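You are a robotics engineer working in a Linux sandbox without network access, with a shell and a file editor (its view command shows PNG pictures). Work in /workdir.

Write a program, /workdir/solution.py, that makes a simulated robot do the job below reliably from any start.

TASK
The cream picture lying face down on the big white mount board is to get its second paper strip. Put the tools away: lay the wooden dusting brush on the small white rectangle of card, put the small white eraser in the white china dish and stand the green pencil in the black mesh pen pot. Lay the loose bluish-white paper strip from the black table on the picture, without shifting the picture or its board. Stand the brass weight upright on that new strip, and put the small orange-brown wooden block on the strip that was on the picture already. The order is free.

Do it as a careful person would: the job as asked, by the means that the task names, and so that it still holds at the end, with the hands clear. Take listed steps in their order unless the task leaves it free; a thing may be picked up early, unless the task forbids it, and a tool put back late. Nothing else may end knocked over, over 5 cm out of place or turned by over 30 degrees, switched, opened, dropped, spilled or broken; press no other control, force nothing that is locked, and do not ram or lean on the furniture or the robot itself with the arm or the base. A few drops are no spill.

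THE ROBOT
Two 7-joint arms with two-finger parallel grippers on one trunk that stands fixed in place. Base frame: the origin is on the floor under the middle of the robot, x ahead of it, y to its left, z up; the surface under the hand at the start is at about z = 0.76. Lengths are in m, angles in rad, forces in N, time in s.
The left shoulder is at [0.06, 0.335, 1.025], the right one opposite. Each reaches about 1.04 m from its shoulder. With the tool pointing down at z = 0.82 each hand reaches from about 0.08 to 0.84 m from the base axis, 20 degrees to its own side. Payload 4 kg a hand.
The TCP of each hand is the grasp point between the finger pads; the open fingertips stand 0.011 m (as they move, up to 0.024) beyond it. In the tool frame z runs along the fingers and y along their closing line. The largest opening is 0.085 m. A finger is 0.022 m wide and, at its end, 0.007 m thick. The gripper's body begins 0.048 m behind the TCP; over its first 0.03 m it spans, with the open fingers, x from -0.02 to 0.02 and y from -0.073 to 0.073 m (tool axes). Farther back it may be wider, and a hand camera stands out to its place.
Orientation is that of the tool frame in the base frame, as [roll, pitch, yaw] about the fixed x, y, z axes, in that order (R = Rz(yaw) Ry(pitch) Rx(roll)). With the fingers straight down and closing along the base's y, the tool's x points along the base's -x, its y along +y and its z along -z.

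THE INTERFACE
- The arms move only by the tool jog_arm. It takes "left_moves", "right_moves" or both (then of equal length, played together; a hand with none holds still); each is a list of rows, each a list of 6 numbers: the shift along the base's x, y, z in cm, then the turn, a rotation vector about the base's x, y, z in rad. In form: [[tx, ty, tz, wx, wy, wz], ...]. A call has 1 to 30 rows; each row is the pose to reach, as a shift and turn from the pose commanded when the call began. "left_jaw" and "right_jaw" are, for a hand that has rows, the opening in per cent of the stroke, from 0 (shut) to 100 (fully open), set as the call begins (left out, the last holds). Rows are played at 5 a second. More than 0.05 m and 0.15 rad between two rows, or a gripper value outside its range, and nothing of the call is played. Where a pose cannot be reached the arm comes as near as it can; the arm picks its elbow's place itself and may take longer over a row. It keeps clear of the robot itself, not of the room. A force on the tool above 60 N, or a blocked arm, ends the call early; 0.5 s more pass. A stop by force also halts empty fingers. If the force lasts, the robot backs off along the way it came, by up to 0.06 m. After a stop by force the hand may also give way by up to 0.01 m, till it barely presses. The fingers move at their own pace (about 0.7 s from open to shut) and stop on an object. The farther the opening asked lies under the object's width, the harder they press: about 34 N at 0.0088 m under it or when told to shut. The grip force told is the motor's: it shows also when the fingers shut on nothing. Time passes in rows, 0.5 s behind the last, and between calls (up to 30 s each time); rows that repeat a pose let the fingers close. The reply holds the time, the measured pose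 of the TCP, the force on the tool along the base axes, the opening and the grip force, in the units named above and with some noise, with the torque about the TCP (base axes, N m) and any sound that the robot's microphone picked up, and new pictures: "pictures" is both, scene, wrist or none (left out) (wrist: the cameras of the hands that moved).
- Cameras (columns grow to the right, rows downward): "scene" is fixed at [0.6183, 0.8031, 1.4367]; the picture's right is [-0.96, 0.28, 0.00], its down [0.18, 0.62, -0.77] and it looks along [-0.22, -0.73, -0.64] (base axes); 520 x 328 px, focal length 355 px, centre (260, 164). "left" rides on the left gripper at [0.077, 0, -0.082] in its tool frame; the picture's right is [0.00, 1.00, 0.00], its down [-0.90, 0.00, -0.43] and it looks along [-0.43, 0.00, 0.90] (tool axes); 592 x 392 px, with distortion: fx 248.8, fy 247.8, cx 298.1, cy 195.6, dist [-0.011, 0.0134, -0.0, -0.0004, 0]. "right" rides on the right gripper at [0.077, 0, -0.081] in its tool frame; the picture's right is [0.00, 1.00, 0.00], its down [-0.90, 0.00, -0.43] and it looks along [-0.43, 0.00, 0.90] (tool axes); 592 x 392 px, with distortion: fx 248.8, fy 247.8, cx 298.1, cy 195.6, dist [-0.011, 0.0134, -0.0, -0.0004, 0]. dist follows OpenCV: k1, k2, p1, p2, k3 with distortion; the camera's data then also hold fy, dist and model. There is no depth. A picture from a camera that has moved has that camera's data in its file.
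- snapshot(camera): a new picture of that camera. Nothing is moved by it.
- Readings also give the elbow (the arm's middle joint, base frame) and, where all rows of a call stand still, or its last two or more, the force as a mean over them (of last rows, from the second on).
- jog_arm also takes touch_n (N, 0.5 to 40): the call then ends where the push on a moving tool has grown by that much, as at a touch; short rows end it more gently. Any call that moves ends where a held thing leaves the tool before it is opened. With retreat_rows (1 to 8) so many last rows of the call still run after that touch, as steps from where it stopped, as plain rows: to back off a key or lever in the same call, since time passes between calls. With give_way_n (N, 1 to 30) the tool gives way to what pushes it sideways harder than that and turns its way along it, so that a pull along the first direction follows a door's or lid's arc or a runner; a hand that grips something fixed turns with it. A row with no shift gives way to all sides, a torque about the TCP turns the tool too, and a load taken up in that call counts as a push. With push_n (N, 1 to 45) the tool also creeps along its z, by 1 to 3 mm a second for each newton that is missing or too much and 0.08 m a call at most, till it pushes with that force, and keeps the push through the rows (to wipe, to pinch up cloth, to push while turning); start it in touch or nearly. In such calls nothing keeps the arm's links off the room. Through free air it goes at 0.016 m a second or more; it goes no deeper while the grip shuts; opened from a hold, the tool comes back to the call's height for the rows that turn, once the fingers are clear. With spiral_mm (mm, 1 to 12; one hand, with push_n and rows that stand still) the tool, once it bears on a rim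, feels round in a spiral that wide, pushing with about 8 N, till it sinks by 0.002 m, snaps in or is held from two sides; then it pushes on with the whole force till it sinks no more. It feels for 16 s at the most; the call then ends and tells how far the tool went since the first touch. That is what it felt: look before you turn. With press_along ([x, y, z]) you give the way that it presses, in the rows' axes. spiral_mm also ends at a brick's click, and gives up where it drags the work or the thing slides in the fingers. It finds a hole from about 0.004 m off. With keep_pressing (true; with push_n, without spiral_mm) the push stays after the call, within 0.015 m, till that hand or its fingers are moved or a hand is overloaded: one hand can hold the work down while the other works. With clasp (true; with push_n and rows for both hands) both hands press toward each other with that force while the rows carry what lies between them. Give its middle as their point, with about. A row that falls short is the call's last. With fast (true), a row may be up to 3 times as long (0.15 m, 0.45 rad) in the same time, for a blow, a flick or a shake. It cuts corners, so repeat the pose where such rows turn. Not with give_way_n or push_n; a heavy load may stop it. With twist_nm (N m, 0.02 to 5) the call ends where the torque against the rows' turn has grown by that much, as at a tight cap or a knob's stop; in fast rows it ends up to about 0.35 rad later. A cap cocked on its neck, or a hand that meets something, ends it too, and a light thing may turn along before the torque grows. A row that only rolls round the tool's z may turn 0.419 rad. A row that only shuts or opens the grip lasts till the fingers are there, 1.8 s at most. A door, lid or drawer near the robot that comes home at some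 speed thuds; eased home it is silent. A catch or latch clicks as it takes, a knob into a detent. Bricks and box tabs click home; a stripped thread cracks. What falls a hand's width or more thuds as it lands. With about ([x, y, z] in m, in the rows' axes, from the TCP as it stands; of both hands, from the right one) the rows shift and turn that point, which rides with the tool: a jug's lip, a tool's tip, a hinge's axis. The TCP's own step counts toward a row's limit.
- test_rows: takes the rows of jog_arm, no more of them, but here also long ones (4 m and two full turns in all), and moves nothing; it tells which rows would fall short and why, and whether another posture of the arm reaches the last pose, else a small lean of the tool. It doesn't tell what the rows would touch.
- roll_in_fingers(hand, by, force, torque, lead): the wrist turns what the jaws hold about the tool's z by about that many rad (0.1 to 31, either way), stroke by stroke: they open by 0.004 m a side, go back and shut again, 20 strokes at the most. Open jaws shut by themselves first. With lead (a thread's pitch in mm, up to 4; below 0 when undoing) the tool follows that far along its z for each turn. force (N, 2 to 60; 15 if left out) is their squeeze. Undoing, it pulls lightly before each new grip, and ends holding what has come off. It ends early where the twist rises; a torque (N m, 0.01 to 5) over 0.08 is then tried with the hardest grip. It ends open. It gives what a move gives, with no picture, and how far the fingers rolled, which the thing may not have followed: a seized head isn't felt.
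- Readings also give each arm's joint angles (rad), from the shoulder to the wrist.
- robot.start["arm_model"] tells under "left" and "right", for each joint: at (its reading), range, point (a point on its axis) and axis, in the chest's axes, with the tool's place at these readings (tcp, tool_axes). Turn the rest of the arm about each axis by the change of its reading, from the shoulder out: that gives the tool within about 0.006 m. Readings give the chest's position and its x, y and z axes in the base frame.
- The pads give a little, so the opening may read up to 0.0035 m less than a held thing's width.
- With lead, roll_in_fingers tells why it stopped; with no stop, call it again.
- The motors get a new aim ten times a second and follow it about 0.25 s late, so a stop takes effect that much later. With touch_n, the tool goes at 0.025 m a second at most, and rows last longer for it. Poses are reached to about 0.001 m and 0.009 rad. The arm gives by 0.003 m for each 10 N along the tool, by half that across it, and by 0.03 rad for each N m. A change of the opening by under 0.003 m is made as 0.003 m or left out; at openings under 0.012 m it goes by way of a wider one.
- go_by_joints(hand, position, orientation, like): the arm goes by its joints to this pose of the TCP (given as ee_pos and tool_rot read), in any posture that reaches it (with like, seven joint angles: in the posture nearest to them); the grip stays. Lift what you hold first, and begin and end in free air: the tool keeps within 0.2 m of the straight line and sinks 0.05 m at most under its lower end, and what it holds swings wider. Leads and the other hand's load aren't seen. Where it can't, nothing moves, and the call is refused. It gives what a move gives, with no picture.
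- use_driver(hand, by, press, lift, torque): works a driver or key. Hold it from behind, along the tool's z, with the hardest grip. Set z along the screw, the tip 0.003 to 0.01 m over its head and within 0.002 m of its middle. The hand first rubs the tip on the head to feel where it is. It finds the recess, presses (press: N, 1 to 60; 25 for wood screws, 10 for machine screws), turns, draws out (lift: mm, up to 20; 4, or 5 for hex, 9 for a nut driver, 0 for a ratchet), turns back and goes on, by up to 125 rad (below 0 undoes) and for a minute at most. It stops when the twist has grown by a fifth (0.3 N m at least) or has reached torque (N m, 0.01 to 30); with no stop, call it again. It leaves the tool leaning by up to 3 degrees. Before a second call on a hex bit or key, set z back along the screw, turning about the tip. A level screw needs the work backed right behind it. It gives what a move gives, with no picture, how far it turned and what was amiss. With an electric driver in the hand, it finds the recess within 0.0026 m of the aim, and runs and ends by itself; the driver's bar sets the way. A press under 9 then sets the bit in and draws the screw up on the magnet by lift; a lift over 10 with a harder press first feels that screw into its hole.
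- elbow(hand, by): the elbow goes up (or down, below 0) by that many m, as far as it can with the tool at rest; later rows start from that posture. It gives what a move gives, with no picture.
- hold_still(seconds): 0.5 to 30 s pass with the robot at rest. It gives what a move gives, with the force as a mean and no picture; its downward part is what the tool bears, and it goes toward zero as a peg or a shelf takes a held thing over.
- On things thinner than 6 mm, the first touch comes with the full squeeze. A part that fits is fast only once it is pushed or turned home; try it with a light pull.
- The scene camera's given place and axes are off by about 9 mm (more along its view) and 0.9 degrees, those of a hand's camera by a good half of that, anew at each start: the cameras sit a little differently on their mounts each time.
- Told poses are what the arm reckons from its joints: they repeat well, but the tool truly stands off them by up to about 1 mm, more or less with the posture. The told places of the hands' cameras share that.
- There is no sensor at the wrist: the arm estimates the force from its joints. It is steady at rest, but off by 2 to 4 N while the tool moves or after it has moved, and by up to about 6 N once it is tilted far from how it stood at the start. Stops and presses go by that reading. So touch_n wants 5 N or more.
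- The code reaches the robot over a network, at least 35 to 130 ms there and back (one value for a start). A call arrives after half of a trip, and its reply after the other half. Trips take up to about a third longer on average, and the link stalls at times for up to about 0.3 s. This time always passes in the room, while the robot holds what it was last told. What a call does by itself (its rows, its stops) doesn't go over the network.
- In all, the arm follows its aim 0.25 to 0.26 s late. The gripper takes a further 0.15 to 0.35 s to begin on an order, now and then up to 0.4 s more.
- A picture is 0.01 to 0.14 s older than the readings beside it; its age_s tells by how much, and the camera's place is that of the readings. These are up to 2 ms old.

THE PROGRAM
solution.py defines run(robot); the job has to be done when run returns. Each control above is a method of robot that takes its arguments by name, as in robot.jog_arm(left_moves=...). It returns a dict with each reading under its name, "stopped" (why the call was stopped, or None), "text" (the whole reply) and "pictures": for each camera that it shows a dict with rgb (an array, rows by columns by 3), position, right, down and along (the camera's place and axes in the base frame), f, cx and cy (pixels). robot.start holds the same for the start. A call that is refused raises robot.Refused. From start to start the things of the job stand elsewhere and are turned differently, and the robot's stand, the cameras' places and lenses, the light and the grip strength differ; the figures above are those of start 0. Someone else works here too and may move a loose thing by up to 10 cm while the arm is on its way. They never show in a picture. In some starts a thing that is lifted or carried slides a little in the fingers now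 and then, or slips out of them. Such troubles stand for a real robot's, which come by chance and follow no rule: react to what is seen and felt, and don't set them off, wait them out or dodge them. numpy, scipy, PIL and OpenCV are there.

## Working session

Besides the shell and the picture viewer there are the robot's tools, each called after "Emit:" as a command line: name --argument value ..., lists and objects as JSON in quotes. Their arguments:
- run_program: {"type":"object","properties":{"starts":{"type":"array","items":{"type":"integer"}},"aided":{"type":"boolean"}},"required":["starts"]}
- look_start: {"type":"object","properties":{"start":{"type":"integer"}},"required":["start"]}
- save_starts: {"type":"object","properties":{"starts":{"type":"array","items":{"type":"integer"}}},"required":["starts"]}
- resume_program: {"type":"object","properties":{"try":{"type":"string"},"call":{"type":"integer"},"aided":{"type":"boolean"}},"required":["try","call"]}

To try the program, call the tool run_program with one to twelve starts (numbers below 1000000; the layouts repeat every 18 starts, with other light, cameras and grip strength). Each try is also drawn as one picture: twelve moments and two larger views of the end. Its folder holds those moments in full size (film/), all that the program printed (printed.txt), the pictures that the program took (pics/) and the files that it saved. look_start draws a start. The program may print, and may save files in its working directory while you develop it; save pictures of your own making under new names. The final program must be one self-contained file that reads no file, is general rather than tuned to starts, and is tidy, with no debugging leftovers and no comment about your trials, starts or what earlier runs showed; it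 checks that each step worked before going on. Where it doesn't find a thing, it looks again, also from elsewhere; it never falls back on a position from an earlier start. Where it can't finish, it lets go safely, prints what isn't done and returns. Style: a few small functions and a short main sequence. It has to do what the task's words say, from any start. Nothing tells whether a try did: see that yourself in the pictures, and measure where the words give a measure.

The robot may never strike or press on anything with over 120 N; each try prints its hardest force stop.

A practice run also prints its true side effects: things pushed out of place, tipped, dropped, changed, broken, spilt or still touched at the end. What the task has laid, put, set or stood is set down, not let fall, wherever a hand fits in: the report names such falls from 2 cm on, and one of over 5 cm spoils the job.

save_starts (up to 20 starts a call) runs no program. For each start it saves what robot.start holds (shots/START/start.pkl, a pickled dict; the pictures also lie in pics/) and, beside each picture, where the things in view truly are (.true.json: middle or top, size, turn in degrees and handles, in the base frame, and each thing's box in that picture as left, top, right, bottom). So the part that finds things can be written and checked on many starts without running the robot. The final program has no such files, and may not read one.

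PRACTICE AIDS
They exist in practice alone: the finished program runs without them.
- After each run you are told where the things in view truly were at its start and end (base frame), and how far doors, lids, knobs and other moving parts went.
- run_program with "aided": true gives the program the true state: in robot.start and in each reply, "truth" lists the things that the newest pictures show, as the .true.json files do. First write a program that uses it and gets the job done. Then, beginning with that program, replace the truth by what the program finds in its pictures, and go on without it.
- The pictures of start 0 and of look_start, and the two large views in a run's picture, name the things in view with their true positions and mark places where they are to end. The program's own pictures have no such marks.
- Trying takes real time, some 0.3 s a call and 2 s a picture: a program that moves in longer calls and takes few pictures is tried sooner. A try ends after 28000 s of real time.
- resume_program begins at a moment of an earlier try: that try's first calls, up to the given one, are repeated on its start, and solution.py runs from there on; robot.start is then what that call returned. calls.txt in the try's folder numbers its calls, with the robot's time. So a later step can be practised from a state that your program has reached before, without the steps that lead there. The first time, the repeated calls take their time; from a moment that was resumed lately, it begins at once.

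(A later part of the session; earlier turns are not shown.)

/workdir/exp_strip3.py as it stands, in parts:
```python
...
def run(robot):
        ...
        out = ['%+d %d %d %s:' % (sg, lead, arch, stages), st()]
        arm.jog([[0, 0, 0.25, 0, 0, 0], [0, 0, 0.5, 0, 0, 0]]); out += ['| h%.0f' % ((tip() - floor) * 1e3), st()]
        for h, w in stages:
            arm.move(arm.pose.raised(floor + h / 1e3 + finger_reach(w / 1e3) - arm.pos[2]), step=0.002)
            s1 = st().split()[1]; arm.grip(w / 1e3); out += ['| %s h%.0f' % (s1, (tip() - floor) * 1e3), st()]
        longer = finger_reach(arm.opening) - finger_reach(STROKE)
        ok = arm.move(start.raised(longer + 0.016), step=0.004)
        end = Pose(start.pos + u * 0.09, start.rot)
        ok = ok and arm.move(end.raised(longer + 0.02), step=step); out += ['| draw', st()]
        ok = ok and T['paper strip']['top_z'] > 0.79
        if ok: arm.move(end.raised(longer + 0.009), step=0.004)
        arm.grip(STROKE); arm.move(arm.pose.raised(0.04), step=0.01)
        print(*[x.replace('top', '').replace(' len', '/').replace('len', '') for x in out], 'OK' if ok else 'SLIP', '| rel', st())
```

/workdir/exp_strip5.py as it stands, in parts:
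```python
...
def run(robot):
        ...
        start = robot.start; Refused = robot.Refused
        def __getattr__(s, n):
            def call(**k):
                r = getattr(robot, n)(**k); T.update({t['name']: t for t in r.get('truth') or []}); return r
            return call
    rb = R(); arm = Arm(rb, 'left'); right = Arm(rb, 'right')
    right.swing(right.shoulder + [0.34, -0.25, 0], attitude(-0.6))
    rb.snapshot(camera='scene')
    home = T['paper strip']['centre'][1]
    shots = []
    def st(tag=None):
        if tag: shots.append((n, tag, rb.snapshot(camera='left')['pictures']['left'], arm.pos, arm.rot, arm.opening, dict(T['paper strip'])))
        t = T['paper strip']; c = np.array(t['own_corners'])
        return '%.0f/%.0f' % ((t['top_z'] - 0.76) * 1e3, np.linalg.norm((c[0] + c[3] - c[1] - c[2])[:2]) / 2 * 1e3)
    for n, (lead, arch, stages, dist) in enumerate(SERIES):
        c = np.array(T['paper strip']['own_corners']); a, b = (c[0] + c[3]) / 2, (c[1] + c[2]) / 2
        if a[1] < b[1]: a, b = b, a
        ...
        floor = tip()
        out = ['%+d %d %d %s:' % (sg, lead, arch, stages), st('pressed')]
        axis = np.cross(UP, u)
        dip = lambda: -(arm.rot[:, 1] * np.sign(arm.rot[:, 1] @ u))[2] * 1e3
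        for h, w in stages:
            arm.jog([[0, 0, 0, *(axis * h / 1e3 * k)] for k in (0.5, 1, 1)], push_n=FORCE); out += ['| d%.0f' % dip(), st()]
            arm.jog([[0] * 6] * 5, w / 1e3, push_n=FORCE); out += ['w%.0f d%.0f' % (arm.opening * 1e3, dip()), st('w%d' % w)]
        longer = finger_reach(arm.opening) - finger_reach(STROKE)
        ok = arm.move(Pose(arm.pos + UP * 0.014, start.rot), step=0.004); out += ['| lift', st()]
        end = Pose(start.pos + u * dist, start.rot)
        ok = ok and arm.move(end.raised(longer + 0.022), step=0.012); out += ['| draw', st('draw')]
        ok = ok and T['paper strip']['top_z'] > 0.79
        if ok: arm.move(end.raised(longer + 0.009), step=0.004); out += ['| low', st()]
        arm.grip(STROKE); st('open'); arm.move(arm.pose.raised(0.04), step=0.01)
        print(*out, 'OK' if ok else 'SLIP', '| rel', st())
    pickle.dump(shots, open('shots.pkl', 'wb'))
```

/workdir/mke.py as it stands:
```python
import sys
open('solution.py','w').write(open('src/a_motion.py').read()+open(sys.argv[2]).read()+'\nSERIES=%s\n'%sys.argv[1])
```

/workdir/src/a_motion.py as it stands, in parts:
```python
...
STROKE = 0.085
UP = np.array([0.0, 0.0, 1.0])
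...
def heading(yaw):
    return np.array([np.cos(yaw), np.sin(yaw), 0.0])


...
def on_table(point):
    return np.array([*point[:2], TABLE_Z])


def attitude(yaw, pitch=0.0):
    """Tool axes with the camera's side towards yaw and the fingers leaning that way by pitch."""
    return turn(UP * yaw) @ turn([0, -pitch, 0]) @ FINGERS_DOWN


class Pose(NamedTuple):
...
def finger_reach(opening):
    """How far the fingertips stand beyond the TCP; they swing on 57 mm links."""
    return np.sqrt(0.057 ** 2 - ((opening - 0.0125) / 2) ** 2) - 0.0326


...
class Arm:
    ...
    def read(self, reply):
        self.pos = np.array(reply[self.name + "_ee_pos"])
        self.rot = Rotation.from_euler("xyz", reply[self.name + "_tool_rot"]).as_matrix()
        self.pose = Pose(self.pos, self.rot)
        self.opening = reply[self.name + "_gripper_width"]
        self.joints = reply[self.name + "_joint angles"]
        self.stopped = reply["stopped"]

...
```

Emit:
run_program --starts '[46,4]' --aided true

```text
start 46: the program ran to its end; ended at 202 s after 154 calls; force stops 0; side effects: none; picture: runs/030_start46/film.png
truly, at the start (base frame, m): flat dusting brush middle [0.308, 0.42, 0.765], turned 0.0 degrees; mount board offcut middle [0.784, 0.44, 0.761], turned -21.0 degrees; eraser middle [0.358, 0.32, 0.767], turned -100.0 degrees; white china dish middle [0.445, -0.148, 0.781], turned 74.0 degrees; green pencil middle [0.601, 0.539, 0.764], turned 173.0 degrees; pen pot middle [0.73, 0.243, 0.809], turned 100.0 degrees; paper strip middle [0.33, -0.03, 0.76], its own corners [[0.302, 0.118, 0.76], [0.312, -0.179, 0.76], [0.358, -0.178, 0.761], [0.348, 0.119, 0.761]], 100% lying open; watercolour picture middle [0.375, 0.371, 0.761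], its own corners [[0.287, 0.509, 0.762], [0.298, 0.226, 0.762], [0.462, 0.232, 0.762], [0.451, 0.515, 0.762]], 100% lying open; brass paper weight middle [0.416, 0.041, 0.782], turned -161.0 degrees; pine offcut middle [0.565, 0.315, 0.767], turned 80.0 degrees; picture's paper strip middle [0.432, 0.381, 0.762], its own corners [[0.403, 0.528, 0.763], [0.415, 0.231, 0.763], [0.461, 0.233, 0.762], [0.449, 0.53, 0.762]], 100% lying open; white mount board middle [0.376, 0.368, 0.761], turned -88.0 degrees; near turn button middle [0.541, -0.133, 0.792], turned to 0.0 degrees (shut 0.0, open 90.0); left turn button middle [0.653, 0.069, 0.792], turned to 0.0 degrees (shut 0.0, open 90.0); aluminium ruler middle [0.572, 0.633, 0.764], turned -88.0 degrees; third length of tape middle [0.414, 0.692, 0.775], its own corners [[0.399, 0.701, 0.761], [0.43, 0.69, 0.761], [0.431, 0.691, 0.79], [0.4, 0.7, 0.79]], 18% lying open
truly, at the end (base frame, m): flat dusting brush middle [0.308, 0.42, 0.765], turned 0.0 degrees; mount board offcut middle [0.784, 0.44, 0.761], turned -21.0 degrees; eraser middle [0.358, 0.32, 0.767], turned -100.0 degrees; white china dish middle [0.445, -0.148, 0.781], turned 74.0 degrees; green pencil middle [0.601, 0.539, 0.764], turned 173.0 degrees; pen pot middle [0.73, 0.243, 0.809], turned 100.0 degrees; paper strip middle [0.321, -0.049, 0.761], its own corners [[0.29, 0.098, 0.76], [0.305, -0.198, 0.76], [0.352, -0.196, 0.761], [0.336, 0.1, 0.76]], 100% lying open; watercolour picture middle [0.375, 0.371, 0.761], its own corners [[0.287, 0.509, 0.762], [0.298, 0.226, 0.762], [0.462, 0.232, 0.762], [0.451, 0.515, 0.762]], 100% lying open; brass paper weight middle [0.416, 0.041, 0.782], turned -161.0 degrees; pine offcut middle [0.565,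 0.315, 0.767], turned 80.0 degrees; picture's paper strip middle [0.432, 0.381, 0.762], its own corners [[0.403, 0.528, 0.763], [0.415, 0.231, 0.763], [0.461, 0.233, 0.762], [0.449, 0.53, 0.762]], 100% lying open; near turn button middle [0.541, -0.133, 0.792], turned to 0.0 degrees (shut 0.0, open 90.0); bone folder middle [0.325, -0.55, 0.763], turned 78.0 degrees; brown backing board middle [0.6, -0.555, 0.761], turned 1.0 degrees; filler sheet middle [0.665, -0.121, 0.785], its own corners [[0.57, 0.034, 0.785], [0.57, -0.276, 0.785], [0.76, -0.276, 0.785], [0.76, 0.034, 0.785]], 100% lying open; white window mat middle [0.665, -0.121, 0.784], turned -90.0 degrees
truly, parts that move: near turn button turns from 0 (shut) to 90 (open) degrees: 0 at the start, 0 to 0 on the way, 0 at the end; left turn button turns from 0 (shut) to 90 (open) degrees: 0 at the start, 0 to 0 on the way, 0 at the end
+1 108 65 ((35, 58), (50, 52)): 23/279 | d41 23/280 w58 d30 26/274 | d82 28/273 w48 d88 31/263 | lift 44/260 | draw 51/257 | low 38/262 OK | rel 2/297
-1 108 65 ((35, 58), (50, 52)): 23/280 | d37 23/281 w55 d28 27/271 | d76 28/271 w52 d76 29/267 | lift 40/264 | draw 49/261 | low 38/265 OK | rel 2/297
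+1 108 65 ((35, 58), (50, 52)): 24/276 | d43 25/276 w55 d37 27/271 | d82 29/271 w51 d90 30/266 | lift 43/262 | draw 50/260 | low 36/265 OK | rel 2/297
-1 108 65 ((35, 58), (50, 52)): 23/280 | d25 23/280 w55 d27 28/271 | d70 29/271 w51 d76 30/267 | lift 40/264 | draw 50/260 | low 37/265 OK | rel 2/298
+1 111 65 ((35, 58), (50, 52)): 20/284 | d37 21/283 w56 d39 22/281 | d85 23/281 w52 d96 26/275 | lift 38/274 | draw 3/297 SLIP | rel 3/297
-1 111 65 ((35, 58), (50, 52)): 21/282 | d30 22/281 w56 d26 27/273 | d75 27/272 w51 d74 29/267 | lift 38/264 | draw 50/260 | low 37/264 OK | rel 3/297
+1 105 65 ((35, 58), (50, 52)): 24/278 | d39 26/277 w56 d42 28/272 | d87 29/272 w50 d90 31/266 | lift 44/262 | draw 50/260 | low 38/264 OK | rel 6/296
-1 105 65 ((35, 58), (50, 52)): 25/277 | d25 26/276 w56 d25 28/272 | d72 29/271 w52 d75 30/266 | lift 39/264 | draw 50/259 | low 38/263 OK | rel 5/296

start 4: the program ran to its end; ended at 217 s after 151 calls; force stops 0; side effects: none; picture: runs/030_start4/film.png
truly, at the start (base frame, m): flat dusting brush middle [0.308, 0.27, 0.765], turned 0.0 degrees; mount board offcut middle [0.775, 0.299, 0.761], turned 149.0 degrees; eraser middle [0.328, 0.205, 0.767], turned 57.0 degrees; white china dish middle [0.4, -0.419, 0.781], turned 97.0 degrees; green pencil middle [0.572, 0.24, 0.764], turned 108.0 degrees; pen pot middle [0.711, 0.067, 0.809], turned -81.0 degrees; paper strip middle [0.33, -0.18, 0.76], its own corners [[0.302, -0.032, 0.76], [0.312, -0.329, 0.76], [0.358, -0.328, 0.761], [0.348, -0.031, 0.761]], 100% lying open; watercolour picture middle [0.375, 0.221, 0.761], its own corners [[0.287, 0.359, 0.762], [0.298, 0.076, 0.762], [0.462, 0.082, 0.762], [0.451, 0.365, 0.762]], 100% lying open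; brass paper weight middle [0.432, -0.129, 0.782], turned 2.0 degrees; pine offcut middle [0.594, -0.012, 0.767], turned -87.0 degrees; picture's paper strip middle [0.432, 0.231, 0.762], its own corners [[0.403, 0.378, 0.763], [0.415, 0.081, 0.763], [0.461, 0.083, 0.762], [0.449, 0.38, 0.762]], 100% lying open; white mount board middle [0.376, 0.218, 0.761], turned -88.0 degrees; left turn button middle [0.653, -0.081, 0.792], turned to 0.0 degrees (shut 0.0, open 90.0); near turn button middle [0.541, -0.283, 0.792], turned to 0.0 degrees (shut 0.0, open 90.0); filler sheet middle [0.665, -0.271, 0.785], its own corners [[0.57, -0.116, 0.785], [0.57, -0.426, 0.785], [0.76, -0.426, 0.785], [0.76, -0.116, 0.785]], 100% lying open; white window mat middle [0.665, -0.271, 0.784], turned -90.0 degrees
truly, at the end (base frame, m): flat dusting brush middle [0.308, 0.27, 0.765], turned 0.0 degrees; mount board offcut middle [0.775, 0.299, 0.761], turned 149.0 degrees; eraser middle [0.328, 0.205, 0.767], turned 57.0 degrees; white china dish middle [0.4, -0.419, 0.781], turned 97.0 degrees; green pencil middle [0.572, 0.24, 0.764], turned 108.0 degrees; pen pot middle [0.711, 0.067, 0.809], turned -81.0 degrees; paper strip middle [0.31, -0.234, 0.763], its own corners [[0.274, -0.092, 0.76], [0.299, -0.383, 0.76], [0.346, -0.379, 0.76], [0.321, -0.088, 0.76]], 100% lying open; watercolour picture middle [0.375, 0.221, 0.761], its own corners [[0.287, 0.359, 0.762], [0.298, 0.076, 0.762], [0.462, 0.082, 0.762], [0.451, 0.365, 0.762]], 100% lying open; brass paper weight middle [0.432, -0.129, 0.782], turned 2.0 degrees; pine offcut middle [0.594, -0.012, 0.767], turned -87.0 degrees; picture's paper strip middle [0.432, 0.231, 0.762], its own corners [[0.403, 0.378, 0.763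], [0.415, 0.081, 0.763], [0.461, 0.083, 0.762], [0.449, 0.38, 0.762]], 100% lying open; near turn button middle [0.541, -0.283, 0.792], turned to 0.0 degrees (shut 0.0, open 90.0); bone folder middle [0.325, -0.7, 0.763], turned 78.0 degrees; brown backing board middle [0.6, -0.705, 0.761], turned 1.0 degrees; filler sheet middle [0.665, -0.271, 0.785], its own corners [[0.57, -0.116, 0.785], [0.57, -0.426, 0.785], [0.76, -0.426, 0.785], [0.76, -0.116, 0.785]], 100% lying open; white window mat middle [0.665, -0.271, 0.784], turned -90.0 degrees
truly, parts that move: left turn button turns from 0 (shut) to 90 (open) degrees: 0 at the start, 0 to 0 on the way, 0 at the end; near turn button turns from 0 (shut) to 90 (open) degrees: 0 at the start, 0 to 0 on the way, 0 at the end; right turn button turns from 0 (shut) to 90 (open) degrees: 0 at the start, 0 to 0 on the way, 0 at the end
+1 108 65 ((35, 58), (50, 52)): 24/277 | d41 24/278 w58 d44 27/273 | d90 28/273 w49 d92 31/263 | lift 43/260 | draw 52/257 | low 37/262 OK | rel 2/297
-1 108 65 ((35, 58), (50, 52)): 23/279 | d25 22/280 w57 d23 26/274 | d62 27/273 w52 d70 29/268 | lift 37/265 | draw 51/260 | low 38/265 OK | rel 2/297
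+1 108 65 ((35, 58), (50, 52)): 24/278 | d39 25/278 w58 d34 27/273 | d79 22/283 w50 d88 22/282 | lift 2/297 | draw 2/297 SLIP | rel 2/297
-1 108 65 ((35, 58), (50, 52)): 24/279 | d27 24/277 w57 d23 26/273 | d72 27/272 w50 d72 29/266 | lift 36/264 | draw 51/261 | low 39/264 OK | rel 4/297
+1 111 65 ((35, 58), (50, 52)): 23/279 | d42 24/279 w59 d39 26/275 | d86 28/275 w52 d83 30/268 | lift 41/264 | draw 51/261 | low 37/265 OK | rel 4/296
-1 111 65 ((35, 58), (50, 52)): 22/281 | d30 22/282 w57 d30 24/279 | d70 25/278 w50 d72 26/274 | lift 32/272 | draw 47/268 | low 34/272 OK | rel 4/297
+1 105 65 ((35, 58), (50, 52)): 27/274 | d39 28/275 w54 d39 29/270 | d87 30/270 w52 d90 33/266 | lift 16/292 | draw 16/292 SLIP | rel 16/292
-1 105 65 ((35, 58), (50, 52)): 26/270 | d23 26/270 w56 d19 29/263 | d63 30/262 w51 d69 31/257 | lift 36/255 | draw 53/250 | low 40/254 OK | rel 16/292
```

```bash
cd /workdir && python3 - <<'E'
s=open('exp_strip5.py').read()
s=s.replace("if tag: shots","if tag and SHOTS: shots").replace("FORCE=6","FORCE=6\nSHOTS=False")
s=s.replace("home = T['paper strip']['centre'][1]","home = on_table(T['paper strip']['centre'])")
s=s.replace("end = Pose(start.pos + u * dist, start.rot)","u0 = heading(np.radians(92)) * sg; end = Pose(home + u0 * (lead / 1e3 + (dist if sg > 0 else 0) + 0.012) + UP * finger_reach(STROKE), attitude(np.radians(2)))")
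open('exp_strip5.py','w').write(s)
E
python3 mke.py "[(109,64,st,0.05) for st in [((22,57),(28,50))]*6+[((35,52),)]*6]" exp_strip5.py
```

```text
(no output)
```

Emit:
run_program --starts '[4,16,59]' --aided true

```text
start 4: the program ran to its end; ended at 299 s after 159 calls; force stops 0; side effects: none; picture: runs/031_start4/film.png
truly, at the start (base frame, m): flat dusting brush middle [0.308, 0.27, 0.765], turned 0.0 degrees; mount board offcut middle [0.775, 0.299, 0.761], turned 149.0 degrees; eraser middle [0.328, 0.205, 0.767], turned 57.0 degrees; white china dish middle [0.4, -0.419, 0.781], turned 97.0 degrees; green pencil middle [0.572, 0.24, 0.764], turned 108.0 degrees; pen pot middle [0.711, 0.067, 0.809], turned -81.0 degrees; paper strip middle [0.33, -0.18, 0.76], its own corners [[0.302, -0.032, 0.76], [0.312, -0.329, 0.76], [0.358, -0.328, 0.761], [0.348, -0.031, 0.761]], 100% lying open; watercolour picture middle [0.375, 0.221, 0.761], its own corners [[0.287, 0.359, 0.762], [0.298, 0.076, 0.762], [0.462, 0.082, 0.762], [0.451, 0.365, 0.762]], 100% lying open; brass paper weight middle [0.432, -0.129, 0.782], turned 2.0 degrees; pine offcut middle [0.594, -0.012, 0.767], turned -87.0 degrees; picture's paper strip middle [0.432, 0.231, 0.762], its own corners [[0.403, 0.378, 0.763], [0.415, 0.081, 0.763], [0.461, 0.083, 0.762], [0.449, 0.38, 0.762]], 100% lying open; white mount board middle [0.376, 0.218, 0.761], turned -88.0 degrees; left turn button middle [0.653, -0.081, 0.792], turned to 0.0 degrees (shut 0.0, open 90.0); near turn button middle [0.541, -0.283, 0.792], turned to 0.0 degrees (shut 0.0, open 90.0); filler sheet middle [0.665, -0.271, 0.785], its own corners [[0.57, -0.116, 0.785], [0.57, -0.426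, 0.785], [0.76, -0.426, 0.785], [0.76, -0.116, 0.785]], 100% lying open; white window mat middle [0.665, -0.271, 0.784], turned -90.0 degrees
truly, at the end (base frame, m): flat dusting brush middle [0.308, 0.27, 0.765], turned 0.0 degrees; mount board offcut middle [0.775, 0.299, 0.761], turned 149.0 degrees; eraser middle [0.328, 0.205, 0.767], turned 57.0 degrees; white china dish middle [0.4, -0.419, 0.781], turned 97.0 degrees; green pencil middle [0.572, 0.24, 0.764], turned 108.0 degrees; pen pot middle [0.711, 0.067, 0.809], turned -81.0 degrees; paper strip middle [0.329, -0.196, 0.762], its own corners [[0.297, -0.05, 0.76], [0.315, -0.344, 0.76], [0.361, -0.342, 0.76], [0.343, -0.047, 0.76]], 100% lying open; watercolour picture middle [0.375, 0.221, 0.761], its own corners [[0.287, 0.359, 0.762], [0.298, 0.076, 0.762], [0.462, 0.082, 0.762], [0.451, 0.365, 0.762]], 100% lying open; brass paper weight middle [0.432, -0.129, 0.782], turned 2.0 degrees; pine offcut middle [0.594, -0.012, 0.767], turned -87.0 degrees; picture's paper strip middle [0.432, 0.231, 0.762], its own corners [[0.403, 0.378, 0.763], [0.415, 0.081, 0.763], [0.461, 0.083, 0.762], [0.449, 0.38, 0.762]], 100% lying open; near turn button middle [0.541, -0.283, 0.792], turned to 0.0 degrees (shut 0.0, open 90.0); bone folder middle [0.325, -0.7, 0.763], turned 78.0 degrees; filler sheet middle [0.665, -0.271, 0.785], its own corners [[0.57, -0.116, 0.785], [0.57, -0.426, 0.785], [0.76, -0.426, 0.785], [0.76, -0.116, 0.785]], 100% lying open; white window mat middle [0.665, -0.271, 0.784], turned -90.0 degrees; pine picture frame middle [0.665, -0.271, 0.775], turned -90.0 degrees
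truly, parts that move: left turn button turns from 0 (shut) to 90 (open) degrees: 0 at the start, 0 to 0 on the way, 0 at the end; near turn button turns from 0 (shut) to 90 (open) degrees: 0 at the start, 0 to 0 on the way, 0 at the end; right turn button turns from 0 (shut) to 90 (open) degrees: 0 at the start, 0 to 0 on the way, 0 at the end
+1 109 64 ((22, 57), (28, 50)): 23/279 | d27 24/278 w55 d25 27/272 | d47 28/272 w50 d51 30/265 | lift 43/261 | draw 51/258 | low 39/262 OK | rel 2/297
-1 109 64 ((22, 57), (28, 50)): 24/278 | d21 24/278 w56 d16 26/272 | d37 27/272 w49 d46 30/265 | lift 38/263 | draw 52/259 | low 39/263 OK | rel 9/296
+1 109 64 ((22, 57), (28, 50)): 25/277 | d23 25/277 w55 d25 28/269 | d44 28/270 w50 d56 30/264 | lift 42/261 | draw 52/257 | low 37/261 OK | rel 9/295
-1 109 64 ((22, 57), (28, 50)): 26/276 | d19 25/278 w56 d16 28/271 | d39 28/271 w50 d43 30/265 | lift 38/263 | draw 51/260 | low 39/263 OK | rel 9/295
+1 109 64 ((22, 57), (28, 50)): 24/276 | d23 24/277 w56 d18 27/270 | d39 27/271 w50 d48 30/264 | lift 40/260 | draw 52/256 | low 38/261 OK | rel 9/295
-1 109 64 ((22, 57), (28, 50)): 25/277 | d18 26/276 w55 d18 28/272 | d37 28/272 w48 d42 30/266 | lift 36/264 | draw 51/260 | low 39/263 OK | rel 9/295
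+1 109 64 ((35, 52),): 25/275 | d37 25/276 w51 d34 29/265 | lift 41/261 | draw 52/258 | low 38/262 OK | rel 9/295
-1 109 64 ((35, 52),): 25/277 | d25 25/278 w52 d20 29/269 | lift 35/266 | draw 50/262 | low 39/265 OK | rel 9/295
+1 109 64 ((35, 52),): 25/276 | d40 26/275 w53 d37 30/267 | lift 41/264 | draw 52/260 | low 38/264 OK | rel 9/295
-1 109 64 ((35, 52),): 25/277 | d30 25/279 w50 d19 29/267 | lift 35/264 | draw 50/260 | low 39/264 OK | rel 9/295
+1 109 64 ((35, 52),): 24/276 | d39 25/276 w50 d35 30/264 | lift 41/260 | draw 53/256 | low 39/261 OK | rel 9/295
-1 109 64 ((35, 52),): 25/277 | d21 26/275 w53 d17 29/269 | lift 34/267 | draw 52/262 | low 38/266 OK | rel 9/295

start 16: the program ran to its end; ended at 287 s after 151 calls; force stops 0; side effects: none; picture: runs/031_start16/film.png
truly, at the start (base frame, m): flat dusting brush middle [0.408, 0.27, 0.765], turned 0.0 degrees; mount board offcut middle [0.892, 0.322, 0.761], turned 52.0 degrees; eraser middle [0.432, 0.107, 0.767], turned -3.0 degrees; white china dish middle [0.478, -0.421, 0.781], turned 134.0 degrees; green pencil middle [0.806, 0.2, 0.764], turned -166.0 degrees; pen pot middle [0.841, 0.081, 0.809], turned 53.0 degrees; paper strip middle [0.43, -0.18, 0.76], its own corners [[0.402, -0.032, 0.76], [0.412, -0.329, 0.76], [0.458, -0.328, 0.761], [0.448, -0.031, 0.761]], 100% lying open; watercolour picture middle [0.475, 0.22, 0.761], its own corners [[0.387, 0.359, 0.762], [0.398, 0.076, 0.763], [0.562, 0.082, 0.762], [0.551, 0.365, 0.762]], 100% lying open; brass paper weight middle [0.737, 0.113, 0.782], turned -69.0 degrees; pine offcut middle [0.674, 0.311, 0.767], turned -130.0 degrees; picture's paper strip middle [0.532, 0.23, 0.762], its own corners [[0.503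, 0.378, 0.763], [0.515, 0.081, 0.763], [0.562, 0.083, 0.762], [0.549, 0.38, 0.762]], 100% lying open; white mount board middle [0.476, 0.218, 0.761], turned -88.0 degrees; third length of tape middle [0.514, 0.542, 0.775], its own corners [[0.5, 0.551, 0.761], [0.53, 0.54, 0.761], [0.531, 0.541, 0.79], [0.5, 0.55, 0.79]], 18% lying open; second length of tape middle [0.542, 0.554, 0.775], its own corners [[0.531, 0.54, 0.761], [0.545, 0.573, 0.761], [0.546, 0.569, 0.79], [0.532, 0.541, 0.79]], 19% lying open; opened tape roll middle [0.521, 0.564, 0.775], turned -90.0 degrees; fourth length of tape middle [0.499, 0.568, 0.775], its own corners [[0.506, 0.584, 0.761], [0.499, 0.552, 0.761], [0.5, 0.551, 0.79], [0.507, 0.584, 0.79]], 19% lying open
truly, at the end (base frame, m): flat dusting brush middle [0.408, 0.27, 0.765], turned 0.0 degrees; mount board offcut middle [0.892, 0.322, 0.761], turned 52.0 degrees; eraser middle [0.432, 0.107, 0.767], turned -3.0 degrees; white china dish middle [0.478, -0.421, 0.781], turned 134.0 degrees; green pencil middle [0.806, 0.2, 0.764], turned -166.0 degrees; pen pot middle [0.841, 0.081, 0.809], turned 53.0 degrees; paper strip middle [0.431, -0.199, 0.763], its own corners [[0.402, -0.055, 0.76], [0.415, -0.345, 0.763], [0.461, -0.343, 0.762], [0.448, -0.053, 0.76]], 100% lying open; watercolour picture middle [0.475, 0.22, 0.761], its own corners [[0.387, 0.359, 0.762], [0.398, 0.076, 0.763], [0.562, 0.082, 0.762], [0.551, 0.365, 0.762]], 100% lying open; brass paper weight middle [0.737, 0.113, 0.782], turned -69.0 degrees; pine offcut middle [0.674, 0.311, 0.767], turned -130.0 degrees; picture's paper strip middle [0.532, 0.23, 0.762], its own corners [[0.503, 0.378, 0.763], [0.515, 0.081, 0.763], [0.562, 0.083, 0.762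], [0.549, 0.38, 0.762]], 100% lying open; near turn button middle [0.64, -0.283, 0.792], turned to 0.0 degrees (shut 0.0, open 90.0); bone folder middle [0.425, -0.7, 0.763], turned 78.0 degrees; filler sheet middle [0.765, -0.271, 0.785], its own corners [[0.67, -0.116, 0.785], [0.67, -0.426, 0.785], [0.86, -0.426, 0.785], [0.86, -0.116, 0.785]], 100% lying open; white window mat middle [0.765, -0.271, 0.784], turned -90.0 degrees; pine picture frame middle [0.765, -0.271, 0.775], turned -90.0 degrees
truly, parts that move: near turn button turns from 0 (shut) to 90 (open) degrees: 0 at the start, 0 to 0 on the way, 0 at the end; left turn button turns from 0 (shut) to 90 (open) degrees: 0 at the start, 0 to 0 on the way, 0 at the end
+1 109 64 ((22, 57), (28, 50)): 23/280 | d30 23/281 w58 d28 26/275 | d51 26/275 w50 d55 29/266 | lift 43/261 | draw 50/259 | low 38/263 OK | rel 2/297
-1 109 64 ((22, 57), (28, 50)): 23/279 | d19 22/281 w51 d21 28/266 | d46 27/272 w49 d49 29/264 | lift 38/262 | draw 50/258 | low 38/262 OK | rel 2/297
+1 109 64 ((22, 57), (28, 50)): 23/281 | d29 23/281 w58 d32 26/273 | d51 27/273 w50 d58 30/266 | lift 44/263 | draw 50/261 | low 39/264 OK | rel 8/296
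-1 109 64 ((22, 57), (28, 50)): 22/281 | d21 23/279 w57 d20 27/273 | d42 27/273 w48 d41 29/263 | lift 39/260 | draw 50/256 | low 38/261 OK | rel 7/295
+1 109 64 ((22, 57), (28, 50)): 24/280 | d23 24/280 w58 d32 24/280 | d54 24/280 w50 d51 16/290 | lift 12/293 | draw 12/293 SLIP | rel 12/293
-1 109 64 ((22, 57), (28, 50)): 29/268 | d14 27/270 w56 d14 31/263 | d16 31/262 w49 d16 33/256 | lift 41/253 | draw 58/249 | low 44/253 OK | rel 13/291
+1 109 64 ((35, 52),): 25/276 | d40 26/276 w52 d38 29/266 | lift 41/263 | draw 13/290 SLIP | rel 13/290
-1 109 64 ((35, 52),): 21/281 | d30 26/275 w53 d32 30/265 | lift 34/267 | draw 13/291 SLIP | rel 13/291
+1 109 64 ((35, 52),): 25/277 | d42 13/291 w52 d42 11/291 | lift 12/291 | draw 12/291 SLIP | rel 12/291
-1 109 64 ((35, 52),): 26/273 | d13 26/272 w53 d13 30/262 | lift 38/260 | draw 48/265 | low 32/271 OK | rel 13/290
+1 109 64 ((35, 52),): 26/274 | d35 27/273 w51 d39 28/270 | lift 12/291 | draw 12/291 SLIP | rel 12/290
-1 109 64 ((35, 52),): 29/266 | d14 28/269 w52 d14 31/260 | lift 38/259 | draw 49/260 | low 32/271 OK | rel 13/290

start 59: the program ran to its end; ended at 281 s after 159 calls; force stops 0; side effects: none; picture: runs/031_start59/film.png
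truly, at the start (base frame, m): flat dusting brush middle [0.358, 0.32, 0.765], turned 0.0 degrees; mount board offcut middle [0.835, 0.363, 0.761], turned 174.0 degrees; eraser middle [0.382, 0.189, 0.767], turned 80.0 degrees; white china dish middle [0.491, -0.23, 0.781], turned 79.0 degrees; green pencil middle [0.646, 0.337, 0.764], turned 71.0 degrees; pen pot middle [0.755, 0.217, 0.809], turned -142.0 degrees; paper strip middle [0.38, -0.13, 0.76], its own corners [[0.352, 0.018, 0.76], [0.362, -0.279, 0.76], [0.408, -0.278, 0.761], [0.398, 0.019, 0.761]], 100% lying open; watercolour picture middle [0.425, 0.271, 0.761], its own corners [[0.337, 0.409, 0.762], [0.348, 0.126, 0.762], [0.512, 0.132, 0.762], [0.501, 0.415, 0.762]], 100% lying open; brass paper weight middle [0.536, -0.082, 0.782], turned -98.0 degrees; pine offcut middle [0.627, 0.11, 0.767], turned -2.0 degrees; picture's paper strip middle [0.482, 0.281, 0.762], its own corners [[0.453, 0.428, 0.763], [0.465, 0.131, 0.763], [0.511, 0.133, 0.762], [0.499, 0.43, 0.762]], 100% lying open; white mount board middle [0.426, 0.268, 0.761], turned -88.0 degrees; near turn button middle [0.591, -0.233, 0.792], turned to 0.0 degrees (shut 0.0, open 90.0); left turn button middle [0.703, -0.031, 0.792], turned to 0.0 degrees (shut 0.0, open 90.0)
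truly, at the end (base frame, m): flat dusting brush middle [0.358, 0.32, 0.765], turned 0.0 degrees; mount board offcut middle [0.835, 0.363, 0.761], turned 174.0 degrees; eraser middle [0.382, 0.189, 0.767], turned 80.0 degrees; white china dish middle [0.491, -0.23, 0.781], turned 79.0 degrees; green pencil middle [0.646, 0.337, 0.764], turned 71.0 degrees; pen pot middle [0.755, 0.217, 0.809], turned -142.0 degrees; paper strip middle [0.38, -0.149, 0.761], its own corners [[0.35, -0.002, 0.76], [0.363, -0.297, 0.76], [0.41, -0.296, 0.76], [0.396, 0.0, 0.76]], 100% lying open; watercolour picture middle [0.425, 0.271, 0.761], its own corners [[0.337, 0.409, 0.762], [0.348, 0.126, 0.762], [0.512, 0.132, 0.762], [0.501, 0.415, 0.762]], 100% lying open; brass paper weight middle [0.536, -0.082, 0.782], turned -98.0 degrees; pine offcut middle [0.627, 0.11, 0.767], turned -2.0 degrees; picture's paper strip middle [0.482, 0.281, 0.762], its own corners [[0.453, 0.428, 0.763], [0.465, 0.131, 0.763], [0.511, 0.133, 0.762], [0.499, 0.43, 0.762]], 100% lying open; near turn button middle [0.591, -0.233, 0.792], turned to 0.0 degrees (shut 0.0, open 90.0); bone folder middle [0.375, -0.65, 0.763], turned 78.0 degrees; filler sheet middle [0.715, -0.221, 0.785], its own corners [[0.62, -0.066, 0.785], [0.62, -0.376, 0.785], [0.81, -0.376, 0.785], [0.81, -0.066, 0.785]], 100% lying open; white window mat middle [0.715, -0.221, 0.784], turned -90.0 degrees; pine picture frame middle [0.715, -0.221, 0.775], turned -90.0 degrees
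truly, parts that move: near turn button turns from 0 (shut) to 90 (open) degrees: 0 at the start, 0 to 0 on the way, 0 at the end; left turn button turns from 0 (shut) to 90 (open) degrees: 0 at the start, 0 to 0 on the way, 0 at the end; right turn button turns from 0 (shut) to 90 (open) degrees: 0 at the start, 0 to 0 on the way, 0 at the end
+1 109 64 ((22, 57), (28, 50)): 22/281 | d25 23/281 w56 d27 26/272 | d51 27/271 w50 d54 29/266 | lift 41/262 | draw 51/259 | low 37/264 OK | rel 2/297
-1 109 64 ((22, 57), (28, 50)): 23/280 | d15 23/280 w56 d15 28/273 | d38 28/271 w50 d37 29/266 | lift 37/264 | draw 51/260 | low 38/264 OK | rel 2/297
+1 109 64 ((22, 57), (28, 50)): 23/281 | d21 23/281 w56 d20 28/272 | d46 29/271 w48 d51 30/263 | lift 42/259 | draw 52/256 | low 38/261 OK | rel 2/297
-1 109 64 ((22, 57), (28, 50)): 22/281 | d16 23/281 w56 d18 28/272 | d42 28/272 w50 d42 30/265 | lift 37/263 | draw 52/258 | low 38/263 OK | rel 2/297
+1 109 64 ((22, 57), (28, 50)): 23/281 | d27 24/281 w56 d25 28/272 | d51 28/272 w51 d55 30/267 | lift 42/263 | draw 51/259 | low 38/264 OK | rel 2/297
-1 109 64 ((22, 57), (28, 50)): 24/281 | d21 24/281 w56 d16 29/271 | d40 29/271 w51 d37 30/267 | lift 37/264 | draw 53/260 | low 38/264 OK | rel 4/297
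+1 109 64 ((35, 52),): 24/280 | d39 25/279 w52 d35 31/269 | lift 41/266 | draw 51/262 | low 38/267 OK | rel 5/296
-1 109 64 ((35, 52),): 24/280 | d23 24/279 w52 d21 30/268 | lift 38/265 | draw 51/261 | low 38/265 OK | rel 5/297
+1 109 64 ((35, 52),): 23/282 | d42 24/281 w51 d41 30/267 | lift 41/263 | draw 52/261 | low 38/265 OK | rel 5/296
-1 109 64 ((35, 52),): 24/280 | d28 25/280 w53 d27 30/269 | lift 37/267 | draw 51/263 | low 39/266 OK | rel 5/296
+1 109 64 ((35, 52),): 23/280 | d41 25/280 w52 d37 29/267 | lift 42/264 | draw 52/261 | low 39/265 OK | rel 5/297
-1 109 64 ((35, 52),): 23/281 | d30 24/280 w52 d21 29/268 | lift 36/265 | draw 53/260 | low 38/264 OK | rel 5/296
```

```bash
cd /workdir && python3 - <<'E'
s=open('exp_strip5.py').read()
s=s.replace("SHOTS=False","SHOTS=True").replace("'| lift', st()","'| lift', st('lift')").replace("'| low', st()","'| low', st('low')").replace("out += ['| draw', st('draw')]","out += ['| draw', st()]")
s=s.replace("'| rel', st())\n","'| rel', st())\n        if T['paper strip']['top_z'] > 0.7665: break\n")
open('exp_strip5.py','w').write(s)
E
python3 mke.py "[(109,64,st,0.05) for st in [((25,57),(35,50))]*10]" exp_strip5.py
```

```text
(no output)
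```

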